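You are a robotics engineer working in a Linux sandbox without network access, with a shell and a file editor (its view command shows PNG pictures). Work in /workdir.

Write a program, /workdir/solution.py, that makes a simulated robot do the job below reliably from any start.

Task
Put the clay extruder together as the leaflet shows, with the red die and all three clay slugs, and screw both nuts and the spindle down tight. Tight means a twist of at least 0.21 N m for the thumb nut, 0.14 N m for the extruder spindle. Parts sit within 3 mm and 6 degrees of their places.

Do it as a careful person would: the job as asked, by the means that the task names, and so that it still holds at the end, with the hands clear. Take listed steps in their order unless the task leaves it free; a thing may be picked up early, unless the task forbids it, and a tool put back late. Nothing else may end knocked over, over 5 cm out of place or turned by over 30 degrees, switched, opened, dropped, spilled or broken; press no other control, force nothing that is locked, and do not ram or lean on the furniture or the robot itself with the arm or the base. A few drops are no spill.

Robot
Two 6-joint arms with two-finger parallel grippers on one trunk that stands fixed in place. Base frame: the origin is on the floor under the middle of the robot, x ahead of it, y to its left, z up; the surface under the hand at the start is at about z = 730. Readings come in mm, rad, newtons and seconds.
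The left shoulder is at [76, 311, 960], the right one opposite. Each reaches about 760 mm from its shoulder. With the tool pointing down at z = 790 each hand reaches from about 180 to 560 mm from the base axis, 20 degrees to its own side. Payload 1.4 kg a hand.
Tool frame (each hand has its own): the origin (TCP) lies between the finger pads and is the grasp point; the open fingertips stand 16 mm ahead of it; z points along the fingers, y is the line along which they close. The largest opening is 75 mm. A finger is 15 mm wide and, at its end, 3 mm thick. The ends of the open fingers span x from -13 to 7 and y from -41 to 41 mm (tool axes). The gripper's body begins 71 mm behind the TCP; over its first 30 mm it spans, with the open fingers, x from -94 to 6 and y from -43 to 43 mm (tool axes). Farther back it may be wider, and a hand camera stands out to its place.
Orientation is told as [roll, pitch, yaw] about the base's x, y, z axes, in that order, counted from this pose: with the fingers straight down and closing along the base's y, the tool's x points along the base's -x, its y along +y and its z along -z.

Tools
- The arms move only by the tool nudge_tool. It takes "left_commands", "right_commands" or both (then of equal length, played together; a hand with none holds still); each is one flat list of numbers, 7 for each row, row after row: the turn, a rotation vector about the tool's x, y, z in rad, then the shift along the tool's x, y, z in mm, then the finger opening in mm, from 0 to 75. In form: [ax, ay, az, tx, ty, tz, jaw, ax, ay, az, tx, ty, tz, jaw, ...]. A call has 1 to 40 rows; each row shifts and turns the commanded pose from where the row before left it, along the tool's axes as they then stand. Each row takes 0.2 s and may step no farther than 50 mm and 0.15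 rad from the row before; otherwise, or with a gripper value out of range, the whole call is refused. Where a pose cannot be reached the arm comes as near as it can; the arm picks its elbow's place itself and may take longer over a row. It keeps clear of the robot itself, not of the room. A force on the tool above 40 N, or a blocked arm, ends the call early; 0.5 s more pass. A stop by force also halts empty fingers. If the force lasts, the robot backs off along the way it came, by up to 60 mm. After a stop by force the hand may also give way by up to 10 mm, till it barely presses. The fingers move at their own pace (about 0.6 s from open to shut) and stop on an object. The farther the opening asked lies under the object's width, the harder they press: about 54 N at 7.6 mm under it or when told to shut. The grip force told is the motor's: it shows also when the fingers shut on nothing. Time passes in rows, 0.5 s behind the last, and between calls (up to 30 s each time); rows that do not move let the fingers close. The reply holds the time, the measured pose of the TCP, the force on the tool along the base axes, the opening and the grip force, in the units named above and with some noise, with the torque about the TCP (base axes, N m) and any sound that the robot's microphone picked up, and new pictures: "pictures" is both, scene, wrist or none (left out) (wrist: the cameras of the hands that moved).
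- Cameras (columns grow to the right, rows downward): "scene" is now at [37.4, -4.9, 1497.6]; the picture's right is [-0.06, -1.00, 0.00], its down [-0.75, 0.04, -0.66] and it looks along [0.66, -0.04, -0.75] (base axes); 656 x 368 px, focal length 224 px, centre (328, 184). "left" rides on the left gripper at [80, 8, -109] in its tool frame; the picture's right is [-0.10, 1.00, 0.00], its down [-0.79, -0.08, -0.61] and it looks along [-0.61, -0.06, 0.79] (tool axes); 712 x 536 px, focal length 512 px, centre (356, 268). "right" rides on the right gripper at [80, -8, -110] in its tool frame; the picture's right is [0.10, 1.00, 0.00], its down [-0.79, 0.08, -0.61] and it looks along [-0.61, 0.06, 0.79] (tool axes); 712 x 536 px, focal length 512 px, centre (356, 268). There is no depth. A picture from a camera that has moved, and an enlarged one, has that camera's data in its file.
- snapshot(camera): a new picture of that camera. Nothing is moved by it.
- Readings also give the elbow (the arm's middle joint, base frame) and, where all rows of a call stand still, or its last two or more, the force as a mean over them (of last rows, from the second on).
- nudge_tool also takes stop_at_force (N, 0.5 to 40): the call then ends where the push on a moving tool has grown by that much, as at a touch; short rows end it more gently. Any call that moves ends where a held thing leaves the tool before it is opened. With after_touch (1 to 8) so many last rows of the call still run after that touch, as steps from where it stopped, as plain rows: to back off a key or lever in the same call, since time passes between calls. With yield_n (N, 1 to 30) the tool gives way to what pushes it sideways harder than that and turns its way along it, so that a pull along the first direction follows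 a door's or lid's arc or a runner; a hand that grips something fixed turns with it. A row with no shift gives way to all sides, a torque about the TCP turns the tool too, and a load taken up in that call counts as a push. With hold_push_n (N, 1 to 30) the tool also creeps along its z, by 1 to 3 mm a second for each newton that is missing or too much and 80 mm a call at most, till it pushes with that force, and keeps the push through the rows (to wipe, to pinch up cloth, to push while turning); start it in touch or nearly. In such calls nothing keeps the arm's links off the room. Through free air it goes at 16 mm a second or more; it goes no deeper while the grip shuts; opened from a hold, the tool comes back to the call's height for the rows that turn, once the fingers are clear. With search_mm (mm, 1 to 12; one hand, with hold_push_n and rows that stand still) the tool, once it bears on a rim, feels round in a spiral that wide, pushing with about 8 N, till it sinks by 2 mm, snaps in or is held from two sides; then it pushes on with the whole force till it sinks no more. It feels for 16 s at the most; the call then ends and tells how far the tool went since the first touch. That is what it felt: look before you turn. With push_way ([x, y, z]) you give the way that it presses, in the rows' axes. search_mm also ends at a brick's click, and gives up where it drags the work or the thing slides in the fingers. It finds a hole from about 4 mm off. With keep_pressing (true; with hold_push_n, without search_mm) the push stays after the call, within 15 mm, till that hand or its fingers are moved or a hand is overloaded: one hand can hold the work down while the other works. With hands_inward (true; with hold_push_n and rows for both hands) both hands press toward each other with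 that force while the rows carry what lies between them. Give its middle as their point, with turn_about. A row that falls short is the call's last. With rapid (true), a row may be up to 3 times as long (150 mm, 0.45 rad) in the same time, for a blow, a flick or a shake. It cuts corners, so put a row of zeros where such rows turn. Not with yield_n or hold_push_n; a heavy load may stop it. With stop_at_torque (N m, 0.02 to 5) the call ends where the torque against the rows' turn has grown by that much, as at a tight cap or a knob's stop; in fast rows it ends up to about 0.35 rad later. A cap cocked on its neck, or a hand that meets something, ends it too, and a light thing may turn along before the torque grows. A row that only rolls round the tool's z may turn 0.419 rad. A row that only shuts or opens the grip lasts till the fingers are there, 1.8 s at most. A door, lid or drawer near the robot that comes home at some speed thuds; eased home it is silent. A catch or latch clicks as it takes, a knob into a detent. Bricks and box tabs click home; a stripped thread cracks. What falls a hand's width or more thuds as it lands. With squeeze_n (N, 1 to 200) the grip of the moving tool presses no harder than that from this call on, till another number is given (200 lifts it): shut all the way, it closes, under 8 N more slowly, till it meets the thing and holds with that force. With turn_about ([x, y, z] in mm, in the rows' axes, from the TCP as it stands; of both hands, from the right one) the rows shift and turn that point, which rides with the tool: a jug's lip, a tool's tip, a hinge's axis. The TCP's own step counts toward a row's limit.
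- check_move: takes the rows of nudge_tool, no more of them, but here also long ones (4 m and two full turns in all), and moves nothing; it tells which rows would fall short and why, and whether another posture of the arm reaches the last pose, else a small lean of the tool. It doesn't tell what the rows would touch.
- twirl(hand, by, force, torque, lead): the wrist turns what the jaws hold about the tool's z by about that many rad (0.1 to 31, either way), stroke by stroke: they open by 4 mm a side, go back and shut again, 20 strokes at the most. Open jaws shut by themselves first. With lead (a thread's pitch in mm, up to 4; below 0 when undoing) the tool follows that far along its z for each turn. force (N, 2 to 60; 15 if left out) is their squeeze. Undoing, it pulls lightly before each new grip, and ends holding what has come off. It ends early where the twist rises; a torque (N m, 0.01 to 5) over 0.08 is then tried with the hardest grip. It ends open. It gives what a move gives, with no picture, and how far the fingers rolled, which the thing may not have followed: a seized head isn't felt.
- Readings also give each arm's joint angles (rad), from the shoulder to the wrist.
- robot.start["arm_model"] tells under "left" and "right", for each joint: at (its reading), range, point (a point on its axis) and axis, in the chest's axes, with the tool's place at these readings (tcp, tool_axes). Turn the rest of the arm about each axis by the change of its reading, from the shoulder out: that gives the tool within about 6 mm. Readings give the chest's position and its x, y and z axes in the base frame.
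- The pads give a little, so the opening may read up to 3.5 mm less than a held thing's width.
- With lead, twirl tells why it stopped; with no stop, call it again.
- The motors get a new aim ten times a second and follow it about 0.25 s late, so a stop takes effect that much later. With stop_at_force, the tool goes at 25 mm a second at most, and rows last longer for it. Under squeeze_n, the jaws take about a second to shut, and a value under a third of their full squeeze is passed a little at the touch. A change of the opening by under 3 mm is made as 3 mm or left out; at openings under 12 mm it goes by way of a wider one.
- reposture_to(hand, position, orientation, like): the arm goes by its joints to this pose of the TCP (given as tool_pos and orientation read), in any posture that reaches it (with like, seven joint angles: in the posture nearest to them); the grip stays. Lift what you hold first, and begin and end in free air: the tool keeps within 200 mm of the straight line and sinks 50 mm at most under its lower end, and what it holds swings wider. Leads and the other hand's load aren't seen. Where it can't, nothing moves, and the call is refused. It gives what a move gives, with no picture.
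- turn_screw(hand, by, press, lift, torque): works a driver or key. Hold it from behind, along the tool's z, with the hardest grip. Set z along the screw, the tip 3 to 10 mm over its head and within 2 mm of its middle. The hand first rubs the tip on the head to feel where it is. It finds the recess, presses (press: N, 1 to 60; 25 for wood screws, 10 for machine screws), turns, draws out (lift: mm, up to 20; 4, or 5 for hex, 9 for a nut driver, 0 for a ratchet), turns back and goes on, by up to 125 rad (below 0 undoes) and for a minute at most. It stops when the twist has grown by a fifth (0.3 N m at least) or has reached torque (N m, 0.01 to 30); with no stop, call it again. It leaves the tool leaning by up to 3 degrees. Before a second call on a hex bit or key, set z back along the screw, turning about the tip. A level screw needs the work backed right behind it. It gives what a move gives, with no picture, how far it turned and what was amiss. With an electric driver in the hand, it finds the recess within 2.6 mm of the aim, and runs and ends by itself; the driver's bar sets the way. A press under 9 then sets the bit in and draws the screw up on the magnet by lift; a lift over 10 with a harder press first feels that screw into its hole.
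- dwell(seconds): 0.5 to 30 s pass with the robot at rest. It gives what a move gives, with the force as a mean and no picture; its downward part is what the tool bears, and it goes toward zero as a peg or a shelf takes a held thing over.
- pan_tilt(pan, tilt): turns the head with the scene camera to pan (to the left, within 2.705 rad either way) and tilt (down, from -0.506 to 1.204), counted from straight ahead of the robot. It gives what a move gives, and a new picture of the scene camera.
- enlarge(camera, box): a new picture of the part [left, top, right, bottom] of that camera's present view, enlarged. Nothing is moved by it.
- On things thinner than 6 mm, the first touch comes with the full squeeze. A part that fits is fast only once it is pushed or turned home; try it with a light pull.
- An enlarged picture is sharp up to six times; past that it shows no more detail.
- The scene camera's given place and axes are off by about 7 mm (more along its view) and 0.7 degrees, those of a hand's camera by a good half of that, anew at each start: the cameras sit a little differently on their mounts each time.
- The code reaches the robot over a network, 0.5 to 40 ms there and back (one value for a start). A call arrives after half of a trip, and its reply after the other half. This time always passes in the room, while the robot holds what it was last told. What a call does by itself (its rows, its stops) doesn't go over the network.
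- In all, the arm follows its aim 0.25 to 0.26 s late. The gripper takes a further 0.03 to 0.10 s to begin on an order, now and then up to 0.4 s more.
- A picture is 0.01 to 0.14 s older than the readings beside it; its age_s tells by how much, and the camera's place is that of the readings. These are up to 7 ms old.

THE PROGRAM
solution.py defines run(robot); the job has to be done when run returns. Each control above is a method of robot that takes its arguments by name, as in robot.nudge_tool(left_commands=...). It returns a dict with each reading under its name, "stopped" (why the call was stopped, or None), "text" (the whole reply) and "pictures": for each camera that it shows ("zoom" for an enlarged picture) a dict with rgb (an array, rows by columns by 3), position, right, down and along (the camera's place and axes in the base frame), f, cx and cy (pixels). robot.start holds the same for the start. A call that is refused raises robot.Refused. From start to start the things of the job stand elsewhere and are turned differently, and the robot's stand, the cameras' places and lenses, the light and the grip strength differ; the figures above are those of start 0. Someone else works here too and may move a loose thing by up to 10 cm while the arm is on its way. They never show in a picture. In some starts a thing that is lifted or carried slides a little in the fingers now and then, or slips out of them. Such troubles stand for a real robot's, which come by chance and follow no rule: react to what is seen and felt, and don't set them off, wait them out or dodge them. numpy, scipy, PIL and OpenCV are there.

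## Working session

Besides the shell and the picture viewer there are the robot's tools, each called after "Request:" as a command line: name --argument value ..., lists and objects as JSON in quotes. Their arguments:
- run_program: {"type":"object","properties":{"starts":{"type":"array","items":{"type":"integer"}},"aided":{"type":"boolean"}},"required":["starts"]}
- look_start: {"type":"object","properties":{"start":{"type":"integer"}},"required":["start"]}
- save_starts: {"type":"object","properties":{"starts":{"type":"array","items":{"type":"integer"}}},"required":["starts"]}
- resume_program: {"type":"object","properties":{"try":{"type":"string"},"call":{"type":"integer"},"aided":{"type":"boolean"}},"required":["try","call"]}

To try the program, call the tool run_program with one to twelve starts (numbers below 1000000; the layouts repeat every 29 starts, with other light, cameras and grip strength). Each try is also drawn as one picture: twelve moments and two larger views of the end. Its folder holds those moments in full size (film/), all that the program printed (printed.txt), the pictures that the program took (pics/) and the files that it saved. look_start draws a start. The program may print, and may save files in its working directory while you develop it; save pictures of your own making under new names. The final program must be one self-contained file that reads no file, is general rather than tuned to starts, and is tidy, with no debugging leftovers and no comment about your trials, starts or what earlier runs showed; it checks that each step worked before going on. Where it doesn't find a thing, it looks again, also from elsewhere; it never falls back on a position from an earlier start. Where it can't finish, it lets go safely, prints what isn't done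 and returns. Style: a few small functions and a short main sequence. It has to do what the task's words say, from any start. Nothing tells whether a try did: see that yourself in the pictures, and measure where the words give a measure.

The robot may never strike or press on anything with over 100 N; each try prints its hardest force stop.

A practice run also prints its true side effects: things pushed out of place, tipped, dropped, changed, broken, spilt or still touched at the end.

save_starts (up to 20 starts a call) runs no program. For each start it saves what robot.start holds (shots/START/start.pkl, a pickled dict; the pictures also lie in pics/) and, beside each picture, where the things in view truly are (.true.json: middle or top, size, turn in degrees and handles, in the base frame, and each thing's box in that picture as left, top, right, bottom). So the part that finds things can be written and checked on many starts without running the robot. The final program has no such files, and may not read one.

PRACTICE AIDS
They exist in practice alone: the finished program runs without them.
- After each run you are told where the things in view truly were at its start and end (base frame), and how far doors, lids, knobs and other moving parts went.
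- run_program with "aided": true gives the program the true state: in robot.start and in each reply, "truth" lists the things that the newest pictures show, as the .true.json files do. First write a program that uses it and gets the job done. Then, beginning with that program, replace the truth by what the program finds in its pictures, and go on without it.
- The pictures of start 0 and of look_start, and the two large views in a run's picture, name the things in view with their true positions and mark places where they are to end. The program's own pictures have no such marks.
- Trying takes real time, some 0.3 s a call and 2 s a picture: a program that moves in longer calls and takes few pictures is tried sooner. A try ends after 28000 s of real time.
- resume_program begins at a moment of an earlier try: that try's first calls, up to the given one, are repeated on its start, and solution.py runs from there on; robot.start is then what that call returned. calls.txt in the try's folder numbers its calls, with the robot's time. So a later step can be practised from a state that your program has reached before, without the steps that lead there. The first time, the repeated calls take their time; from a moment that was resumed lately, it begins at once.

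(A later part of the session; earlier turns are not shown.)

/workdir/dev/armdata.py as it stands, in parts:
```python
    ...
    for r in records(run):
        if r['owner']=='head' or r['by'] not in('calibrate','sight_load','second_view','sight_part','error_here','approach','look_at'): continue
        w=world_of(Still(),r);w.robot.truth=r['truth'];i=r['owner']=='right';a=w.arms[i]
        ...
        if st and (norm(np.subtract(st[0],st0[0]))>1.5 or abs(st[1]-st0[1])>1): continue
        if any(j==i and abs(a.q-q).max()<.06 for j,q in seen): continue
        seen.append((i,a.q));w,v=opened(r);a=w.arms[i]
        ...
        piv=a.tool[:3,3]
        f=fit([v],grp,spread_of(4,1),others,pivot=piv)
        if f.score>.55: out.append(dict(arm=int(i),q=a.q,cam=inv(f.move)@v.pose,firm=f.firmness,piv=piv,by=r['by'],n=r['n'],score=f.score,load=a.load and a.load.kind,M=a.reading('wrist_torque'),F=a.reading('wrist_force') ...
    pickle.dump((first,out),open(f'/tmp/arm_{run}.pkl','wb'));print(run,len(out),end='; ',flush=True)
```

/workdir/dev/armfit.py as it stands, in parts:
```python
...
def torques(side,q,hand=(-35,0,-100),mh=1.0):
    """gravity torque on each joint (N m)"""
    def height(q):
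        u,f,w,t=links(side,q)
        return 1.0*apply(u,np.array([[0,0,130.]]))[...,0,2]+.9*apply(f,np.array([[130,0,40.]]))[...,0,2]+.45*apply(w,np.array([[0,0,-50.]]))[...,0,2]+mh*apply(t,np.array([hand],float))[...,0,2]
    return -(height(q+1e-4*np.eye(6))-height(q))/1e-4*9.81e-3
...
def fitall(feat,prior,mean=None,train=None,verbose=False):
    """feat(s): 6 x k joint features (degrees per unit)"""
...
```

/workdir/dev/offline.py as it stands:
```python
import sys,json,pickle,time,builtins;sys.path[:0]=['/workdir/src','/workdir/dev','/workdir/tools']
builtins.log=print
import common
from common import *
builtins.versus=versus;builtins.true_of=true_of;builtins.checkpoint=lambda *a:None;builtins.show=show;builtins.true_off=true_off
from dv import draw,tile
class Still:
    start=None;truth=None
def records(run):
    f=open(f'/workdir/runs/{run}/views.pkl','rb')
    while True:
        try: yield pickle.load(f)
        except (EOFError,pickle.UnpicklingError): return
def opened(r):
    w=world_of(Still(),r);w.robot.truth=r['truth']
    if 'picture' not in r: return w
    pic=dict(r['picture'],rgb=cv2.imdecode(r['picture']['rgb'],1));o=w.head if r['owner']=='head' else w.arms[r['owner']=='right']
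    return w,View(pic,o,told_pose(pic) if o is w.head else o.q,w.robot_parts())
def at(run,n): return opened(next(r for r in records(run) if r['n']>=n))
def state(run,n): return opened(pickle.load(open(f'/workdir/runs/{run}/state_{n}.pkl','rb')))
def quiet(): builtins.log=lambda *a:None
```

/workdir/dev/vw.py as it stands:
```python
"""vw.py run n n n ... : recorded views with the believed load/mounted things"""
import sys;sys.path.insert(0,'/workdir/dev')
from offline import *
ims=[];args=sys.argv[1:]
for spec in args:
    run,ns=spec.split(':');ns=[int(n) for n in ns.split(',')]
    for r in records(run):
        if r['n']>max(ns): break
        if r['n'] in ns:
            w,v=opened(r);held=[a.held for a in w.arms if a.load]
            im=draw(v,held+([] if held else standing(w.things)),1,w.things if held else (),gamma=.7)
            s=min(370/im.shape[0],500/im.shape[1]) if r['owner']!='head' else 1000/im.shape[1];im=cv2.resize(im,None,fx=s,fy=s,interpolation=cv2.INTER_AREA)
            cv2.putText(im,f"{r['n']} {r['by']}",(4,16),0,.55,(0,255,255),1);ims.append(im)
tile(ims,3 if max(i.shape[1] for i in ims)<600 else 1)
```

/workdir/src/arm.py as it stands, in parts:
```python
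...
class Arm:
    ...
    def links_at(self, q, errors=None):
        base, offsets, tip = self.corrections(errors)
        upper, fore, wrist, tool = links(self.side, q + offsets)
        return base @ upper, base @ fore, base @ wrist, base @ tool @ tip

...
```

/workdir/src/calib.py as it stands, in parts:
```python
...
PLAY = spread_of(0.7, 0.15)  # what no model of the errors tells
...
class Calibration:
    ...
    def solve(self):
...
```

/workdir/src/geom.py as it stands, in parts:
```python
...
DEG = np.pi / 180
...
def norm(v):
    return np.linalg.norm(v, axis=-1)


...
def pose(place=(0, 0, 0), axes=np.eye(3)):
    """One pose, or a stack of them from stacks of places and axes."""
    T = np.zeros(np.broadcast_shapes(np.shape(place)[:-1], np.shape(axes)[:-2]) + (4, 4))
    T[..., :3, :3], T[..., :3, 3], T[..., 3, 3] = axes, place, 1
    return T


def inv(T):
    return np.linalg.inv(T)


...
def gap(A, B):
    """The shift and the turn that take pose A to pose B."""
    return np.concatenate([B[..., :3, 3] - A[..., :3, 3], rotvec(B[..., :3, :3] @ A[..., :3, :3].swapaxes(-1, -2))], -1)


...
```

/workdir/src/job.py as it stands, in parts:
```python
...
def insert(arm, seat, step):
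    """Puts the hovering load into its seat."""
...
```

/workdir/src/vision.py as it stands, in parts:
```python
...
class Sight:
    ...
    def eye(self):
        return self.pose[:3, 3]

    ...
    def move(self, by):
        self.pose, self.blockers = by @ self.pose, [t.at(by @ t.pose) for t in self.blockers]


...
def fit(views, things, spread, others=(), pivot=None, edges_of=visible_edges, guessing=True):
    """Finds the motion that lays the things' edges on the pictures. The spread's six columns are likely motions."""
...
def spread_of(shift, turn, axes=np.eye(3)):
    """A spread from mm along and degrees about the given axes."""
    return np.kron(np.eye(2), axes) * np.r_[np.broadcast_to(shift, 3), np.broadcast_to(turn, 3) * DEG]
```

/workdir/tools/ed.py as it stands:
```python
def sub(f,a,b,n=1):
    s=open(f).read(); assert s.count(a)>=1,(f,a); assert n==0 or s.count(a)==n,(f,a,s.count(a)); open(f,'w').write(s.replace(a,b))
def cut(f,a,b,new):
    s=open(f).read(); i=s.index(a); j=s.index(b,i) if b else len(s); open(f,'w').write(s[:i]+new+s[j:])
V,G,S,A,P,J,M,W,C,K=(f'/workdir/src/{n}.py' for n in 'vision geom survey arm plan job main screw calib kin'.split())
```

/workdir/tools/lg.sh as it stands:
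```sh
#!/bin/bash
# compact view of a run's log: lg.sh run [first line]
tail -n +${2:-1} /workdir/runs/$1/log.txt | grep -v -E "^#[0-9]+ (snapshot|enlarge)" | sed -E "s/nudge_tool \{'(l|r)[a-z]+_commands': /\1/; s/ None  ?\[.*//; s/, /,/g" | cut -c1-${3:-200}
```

View /tmp/m.png

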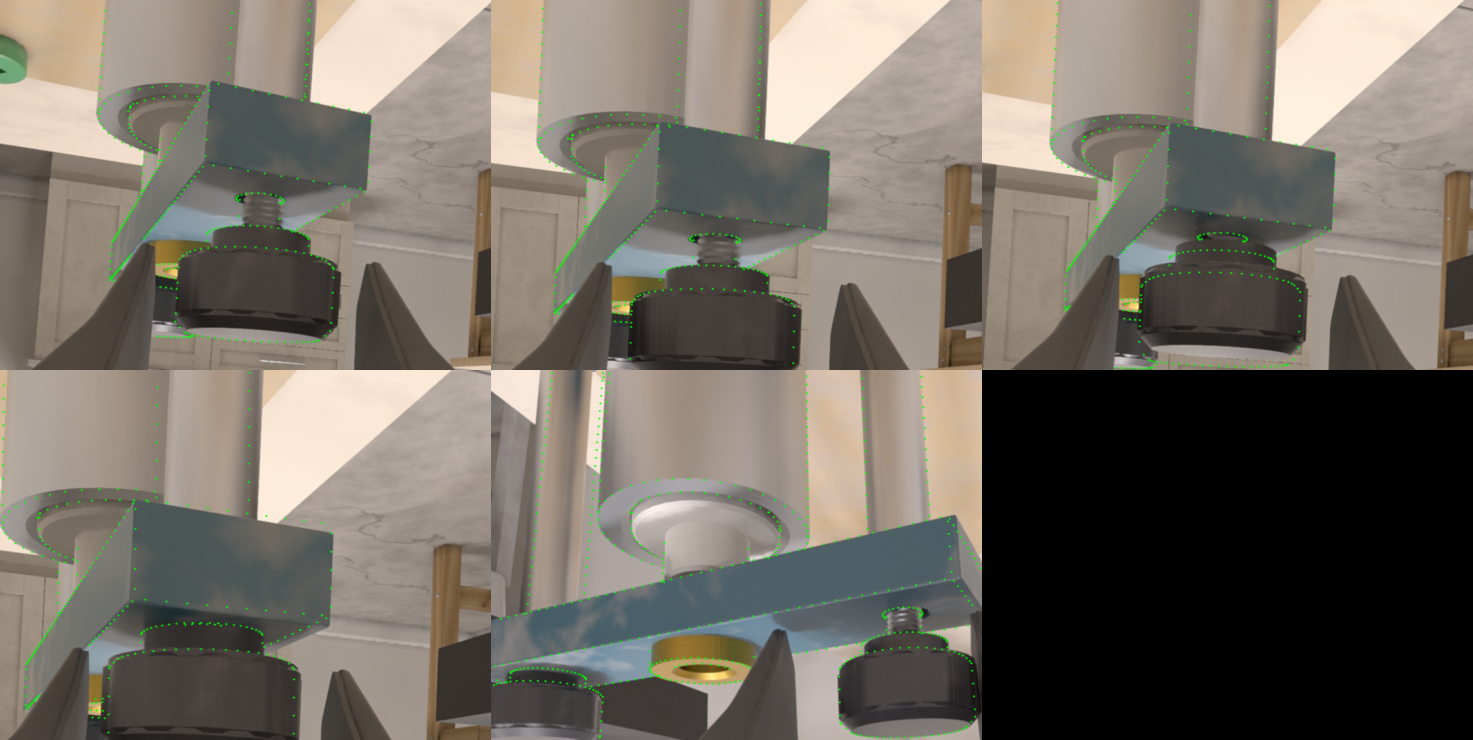

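```bash
cd /workdir; export OMP_NUM_THREADS=1; PYTHONPATH=tools python - <<'E'
from ed import *
sub('/workdir/dev/armdata.py',"        f=fit([v],grp,spread_of(4,1),others,pivot=piv)\n","""        Jq=gap(pose(piv),a.links_at(a.q+1e-4*np.eye(6))[3]@inv(a.tool)@pose(piv)).T*1e4
        S=Jq*(np.array([.4,.4,.6,2,2,2])*DEG);S=np.linalg.cholesky(S@S.T+2*PLAY**2)
        f=fit([v],grp,S,others,pivot=piv)
        v2=inv(f.move)@v.pose;v.move(inv(f.move));f2=fit([v],grp,S,others,pivot=piv,guessing=False);v.move(f.move);f=f2._replace(move=f.move@f2.move)
""")
sub('/workdir/dev/armdata.py',"abs(a.q-q).max()<.06","abs(a.q-q).max()<.03")
E
(python dev/armdata.py 034_start{1,11,13,14,15,18,9} & python dev/armdata.py 034_start{4,5,7} 033_start{17,2,22}; wait); rm /tmp/arm_034_start24.pkl; python dev/armfit.py
```

```text
034_start4 76; 034_start1 94; 034_start11 65; 034_start5 79; 034_start13 35; 034_start14 37; 034_start7 81; 033_start17 39; 034_start15 71; 034_start18 38; 033_start2 59; 034_start9 71; 033_start22 68; [ 0.    8.21  5.1   0.65  0.03 -0.  ] [0.   1.73 0.45 0.45 0.24 0.01]
base pos [1.34 2.65 4.9 ] chi [ 2.81  6.37 15.6 ] 
base cal only pos [1.97 3.44 6.44] chi [ 4.28  7.82 17.29] 
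tau pos [1.24 2.6  5.33] chi [ 2.59  6.07 15.3 ] 
   mean [0.04 0.06 0.34 0.36 0.07] 
   sd   [0.03 0.06 0.15 0.42 0.67]
sign pos [1.33 2.71 4.85] chi [ 2.74  6.1  15.64] 
   mean [0.16 0.02 0.07] 
   sd   [0.19 0.22 0.21]
scale pos [1.25 2.62 5.4 ] chi [ 2.64  5.99 14.41] 
   mean [-0.09 -0.07 -0.3  -0.37 -0.09 -0.01] 
   sd   [0.23 0.32 0.23 0.2  0.31 0.14]
```

```bash
cd /workdir; export OMP_NUM_THREADS=1; cat > /tmp/a.py <<'E'
import sys;sys.path.insert(0,'/workdir/dev')
from armfit import *
fitall(None,[])
R=[]
for run,rows in D:
  for s in rows:
    H=s['Jq'].T@s['W'].T@s['W']@s['Jq'];P=np.diag(1/np.array([.3,.3,.4,2,2,2])**2)
    dq=np.linalg.solve(H+P,s['Jq'].T@s['W'].T@s['W']@s['e']);s['dq']=dq;s['run']=run;s['tau']=torques(s['side'],s['q']);R.append(s)
import matplotlib
E
python /tmp/a.py 2>&1 | tail -1
cat > /tmp/a.py <<'E'
import sys;sys.path.insert(0,'/workdir/dev')
from armfit import *
fitall(None,[])
R=[]
for run,rows in D:
  for s in rows:
    H=s['Jq'].T@s['W'].T@s['W']@s['Jq'];P=np.diag(1/np.array([.3,.3,.4,2,2,2])**2)
    dq=np.linalg.solve(H+P,s['Jq'].T@s['W'].T@s['W']@s['e']);s['dq']=dq;s['run']=run;s['tau']=torques(s['side'],s['q']);R.append(s)
def plot(x,y,t,col):
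    im=np.full((300,480,3),255,np.uint8);lo,hi=min(x),max(x)
    for k in range(-3,4): cv2.line(im,(0,150-40*k),(480,150-40*k),(200,200,200) if k else (90,90,90))
    for a,b,c in zip(x,y,col): cv2.circle(im,(int(10+460*(a-lo)/(hi-lo)),int(150-40*b)),2,c,-1)
    cv2.putText(im,f'{t} [{lo:.2f},{hi:.2f}]',(4,16),0,.5,(0,0,0),1);return im
col=[(255,0,0) if s['by']=='error_here' else (0,150,0) if s['load'] else (0,0,255) for s in R]
g=lambda k,i:[s[k][i] for s in R]
ims=[plot(g('tau',j),g('dq',j),f'dq{j+1} vs tau{j+1}',col) for j in (3,4,5)]+[plot(g('q',j),g('dq',j),f'dq{j+1} vs q{j+1}',col) for j in (3,4,5)]+[plot(g('q',2),g('dq',3),'dq4 vs q3',col),plot(g('q',1),g('dq',3),'dq4 vs q2',col),plot(g('q',2),g('dq',2),'dq3 vs q3',col)]
cv2.imwrite('/tmp/m.png',np.vstack([np.hstack(ims[i:i+3]) for i in (0,3,6)])[...,::-1])
R.sort(key=lambda s:-norm(s['dq']))
for s in R[:24]: print(s['run'][4:],s['n'],s['by'][:9],s['arm'],round(s['score'],2),'q',s['q'].round(2),'dq',s['dq'].round(1),'tau',s['tau'][3:5].round(2),'M',s['M'].round(1))
E
python /tmp/a.py
```

```text
ModuleNotFoundError: No module named 'matplotlib'
pos [1.34 2.65 4.9 ] chi [ 2.81  6.37 15.6 ] 
start7 208 look_at 0 0.71 q [-0.11  0.4   2.39 -0.54  1.76  0.1 ] dq [-0.2  0.2  0.4  4.6  3.4  0.2] tau [ 1.18 -0.07] M [ 0. -0. -0.]
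start1 354 sight_loa 0 0.63 q [-0.41  0.49  1.84 -0.23  1.6   0.02] dq [ 0.2 -0.4 -0.   1.7  3.2  3.3] tau [ 1.33 -0.01] M [-0. -0.  0.]
start1 321 sight_loa 0 0.66 q [-0.41  0.51  1.78 -0.14  1.6   0.01] dq [-0.3 -0.4 -0.4  2.  -2.9 -1.5] tau [ 1.29 -0.01] M [ 0.1  0.  -0.1]
start1 300 sight_loa 0 0.64 q [-0.41  0.54  1.63  0.1   1.6   0.01] dq [-0.3 -0.1 -0.1 -0.  -2.3 -2. ] tau [ 1.17 -0.01] M [ 0. -0. -0.]
start1 315 sight_loa 0 0.62 q [-0.41  0.53  1.68  0.    1.6   0.02] dq [-0.4 -0.3  0.   0.4 -2.4 -1.7] tau [ 1.22 -0.01] M [-0.  -0.1 -0. ]
start14 284 sight_loa 0 0.77 q [-0.91  0.4   1.84 -0.07  1.28 -0.19] dq [-0.6  0.  -0.4  1.2 -1.8 -1.5] tau [1.24 0.1 ] M [ 0.   0.  -0.1]
start14 296 sight_par 0 0.68 q [-0.93  0.31  1.97 -0.12  1.26 -0.2 ] dq [-0.6 -0.  -0.3  1.  -1.8 -1.4] tau [1.25 0.1 ] M [ 0. -0.  0.]
start1 318 sight_loa 0 0.65 q [-0.41  0.51  1.74 -0.08  1.6   0.02] dq [ 0.1 -0.1 -0.1  0.2  1.9  1.6] tau [ 1.26 -0.01] M [ 0. -0. -0.]
start14 292 sight_loa 0 0.74 q [-0.91  0.42  1.89 -0.14  1.28 -0.19] dq [-0.7 -0.  -0.2  0.8 -1.7 -1.5] tau [1.25 0.1 ] M [0. 0. 0.]
start4 601 second_vi 1 0.81 q [0.77 0.03 2.13 0.04 1.63 0.03] dq [ 0.8  0.1 -0.5  1.   1.7  1.1] tau [ 1.24 -0.02] M [-0.   0.  -0.1]
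start11 584 second_vi 1 0.87 q [ 0.5   0.35  1.93 -0.15  1.09 -0.22] dq [ 0.5 -0.5  0.7 -0.5  1.6  1.4] tau [1.25 0.15] M [0. 0. 0.]
start9 336 sight_loa 1 0.8 q [ 0.57  0.47  2.03 -0.57  1.47  0.02] dq [ 0.5 -0.3  0.8 -0.5  1.9  0.7] tau [1.46 0.02] M [-0.  0.  0.]
start22 542 second_vi 0 0.75 q [-0.59 -0.15  2.54 -0.38  1.68 -0.02] dq [ 0.9 -0.1  0.2  0.   1.9  0.9] tau [ 1.41 -0.03] M [-0. -0.  0.]
start4 281 second_vi 1 0.77 q [ 0.63 -0.17  1.94  0.78  1.61 -0.02] dq [-0.7 -0.1  0.2 -0.2 -1.1 -1.7] tau [ 0.81 -0.02] M [0. 0. 0.]
start22 825 error_her 1 0.61 q [ 0.3   0.72  0.96  1.28  0.53 -1.26] dq [-0.3  0.1  0.2  0.6  2.1 -0.1] tau [0.22 0.51] M [0. 0. 0.]
start11 605 error_her 0 0.67 q [-0.25  0.87  0.76  1.34  2.32  1.46] dq [-0.3  0.8  0.2  1.7 -0.6  0.8] tau [ 0.23 -0.37] M [-0.  0.  0.]
start7 672 second_vi 1 0.83 q [ 0.83  0.08  1.99  0.1   1.33 -0.09] dq [ 0.8 -0.2 -0.4  0.7  1.5  0.9] tau [1.25 0.08] M [ 0.  0. -0.]
start5 305 sight_par 0 0.71 q [-0.65  0.24  2.01 -0.02  1.45 -0.1 ] dq [-0.4 -0.1  0.   0.6 -1.5 -1.2] tau [1.2  0.04] M [-0. -0. -0.]
start17 212 second_vi 1 0.78 q [ 0.51  0.39  2.31 -0.76  1.26 -0.1 ] dq [-0.7 -0.1 -0.4  0.6 -1.6 -0.7] tau [1.43 0.07] M [ 0.  0. -0.]
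start18 143 sight_par 0 0.91 q [-0.83  0.31  1.93  0.1   1.09 -0.48] dq [-0.3  0.3 -0.3  0.5 -1.3 -1.3] tau [1.05 0.19] M [ 0. -0. -0.]
start1 351 sight_loa 0 0.65 q [-0.41  0.52  1.75 -0.11  1.6   0.02] dq [-0.3  0.  -0.  -0.2 -1.6 -1.1] tau [ 1.28 -0.01] M [ 0.  -0.1  0. ]
start5 207 sight_par 0 0.7 q [-0.65  0.19  2.14 -0.19  1.45 -0.1 ] dq [-0.4 -0.2  0.1  0.4 -1.5 -1.1] tau [1.29 0.04] M [-0. -0. -0.]
start2 255 sight_par 1 0.73 q [ 0.52  0.31  1.76  0.27  1.53 -0.01] dq [ 0.4 -0.2 -0.1  0.7  1.3  1.1] tau [1.09 0.02] M [-0.  0.  0.]
start22 852 second_vi 0 0.78 q [-0.67  0.13  2.19  0.06  1.51 -0.36] dq [ 0.5 -0.3  0.3 -0.2  1.1  1.4] tau [1.04 0.  ] M [ 0. -0.  0.]
```

View /tmp/m.png

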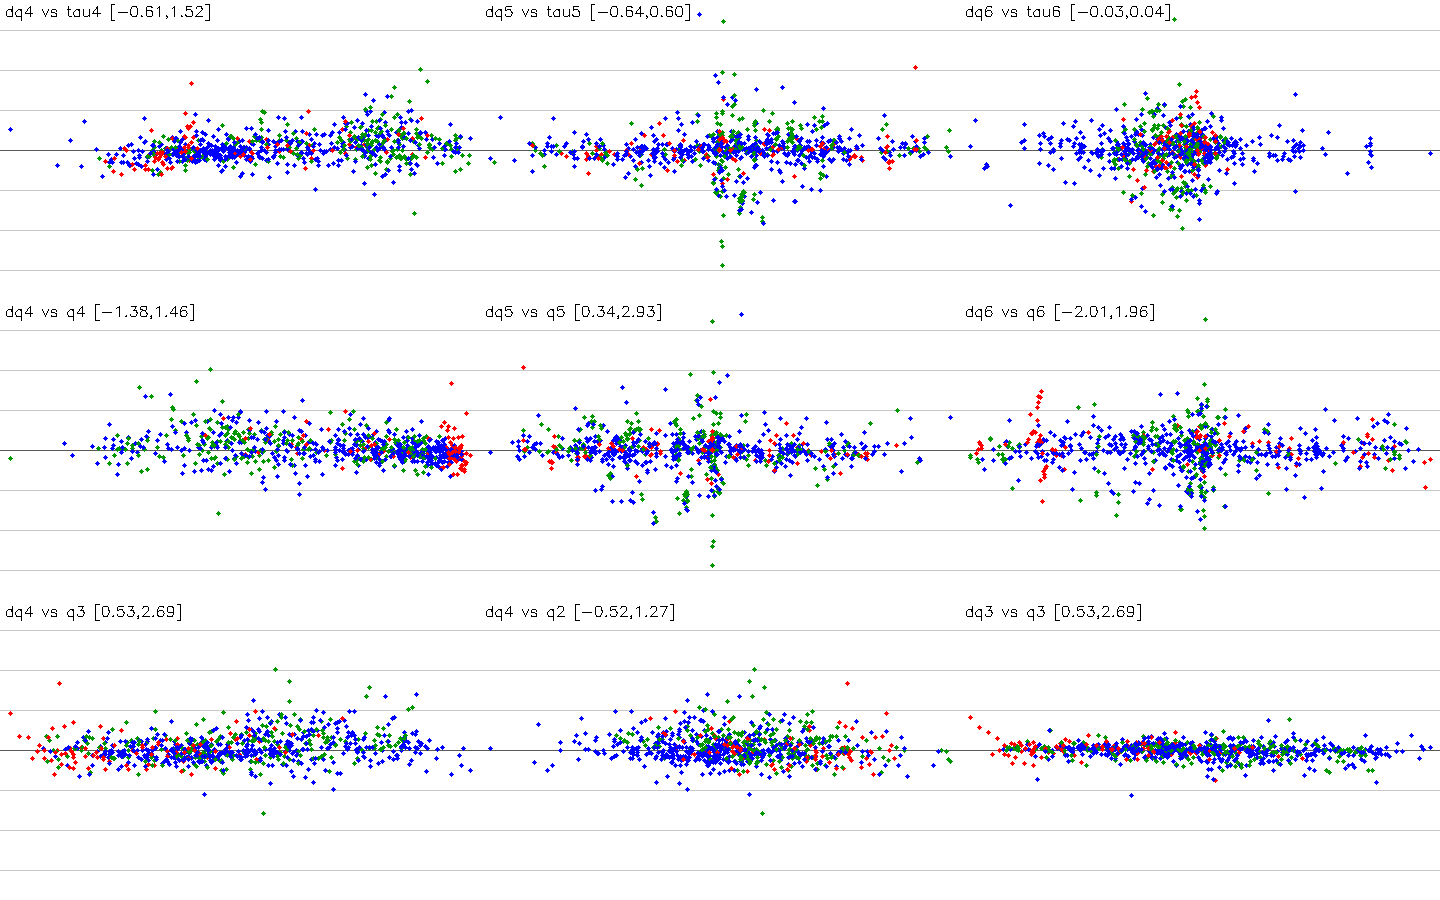

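```bash
cd /workdir; export OMP_NUM_THREADS=1; tools/lg.sh 034_start1 640 160 | grep -v follow | head -24; python dev/vw.py 034_start1:271,280,282,283,285,286
```

```text
#277 l4} t=387.2 [568.8,75.0,927.0] F[-1.8,0.0,4.2] M[0.01,0.03,0.0] o=37.0 g=7.5
  load 0.82 [-0.93  0.02 -0.04  0.29 11.4  -0.33]
  anchor left 0.78 [ 0.14  1.05 -0.32  0.22 -0.01  0.94] [0.06 0.08 0.33]
  watch 277 182 1.53 60 [-144.97 -240.88  -23.79]
#279 r19} t=392.8 [483.1,-46.9,882.7] F[1.2,0.3,0.4] M[-0.02,0.05,-0.02] o=74.5 g=0.0
  anchor right 0.84 [-1.05 -0.16  0.91  0.02 -0.34  0.48] [0.05 0.05 0.22]
  load2 0.9 [-0.1   0.12  0.67 -0.02  6.45  0.14] OFF [ 2.82 30.06 15.14] TRUE [1. 1. 1.] yaw -129.0 tilt 47 stand ([566.0,74.0,834.0],-35.0,0)
#281 l14} t=396.6 [568.6,76.9,920.1] F[2.9,-0.9,3.5] M[-0.02,-0.02,-0.03] o=37.0 g=7.8
  load 0.72 [-0.96  0.21 -1.24  0.14  1.18 -0.16]
  anchor left 0.8 [ 1.02  3.   -1.11  0.17 -0.13  1.07] [0.08 0.08 0.39]
  watch 265 0 1.71 75 [-151.9  -240.63  -22.32]
  anchor right 0.77 [-1.25 -0.79  0.41 -0.1   0.03  0.05] [0.06 0.06 0.24]
  load2 0.5 [-0.    0.13 -0.65 -0.02 -0.92  0.04] OFF [ 9.68 28.93  9.02] TRUE [0. 2. 1.] yaw -129.0 tilt 46 stand ([566.0,74.0,834.0],-35.0,0)
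#284 l8} t=400.3 [565.9,77.9,911.5] F[3.3,-1.7,5.0] M[-0.03,-0.12,0.0] o=37.0 g=6.9
  load 0.67 [ 1.05  0.04 -0.91  0.13 -0.88 -0.15]
  anchor left 0.67 [ 0.14  1.54 -0.85 -0.28 -0.39 -0.09] [0.08 0.09 0.37]
  watch 246 0 1.72 73 [-146.07 -243.31  -11.98]
  anchor right 0.64 [-1.31 -0.83  0.44 -0.06  0.    0.12] [0.06 0.07 0.25]
  load2 0.55 [ 6.09 -0.33 -0.75 -0.14 -3.45  0.13] OFF [ 0.78 13.32  4.49] TRUE [-9.  8.  4.] yaw -129.0 tilt 42 stand ([566.0,74.0,834.0],-35.0,0)
#287 l4} t=403.6 [567.7,76.9,911.4] F[1.2,-0.9,4.7] M[0.0,-0.12,-0.06] o=37.0 g=7.8
#288 l2} t=404.5 [569.5,76.1,910.8] F[3.5,-2.2,6.1] M[0.01,-0.04,0.02] o=37.0 g=7.7
  lower [ 2.46 -0.93 12.19 -0.24 -0.54 -0.02] [ 3.5 -2.2  6.1]
#289 l2} t=405.4 [568.6,76.2,910.3] F[3.0,-1.5,6.6] M[0.01,-0.06,0.03] o=37.0 g=7.6
  lower [ 1.57 -0.82 11.7  -0.31 -0.7  -0.08] [ 3.  -1.5  6.6]
```

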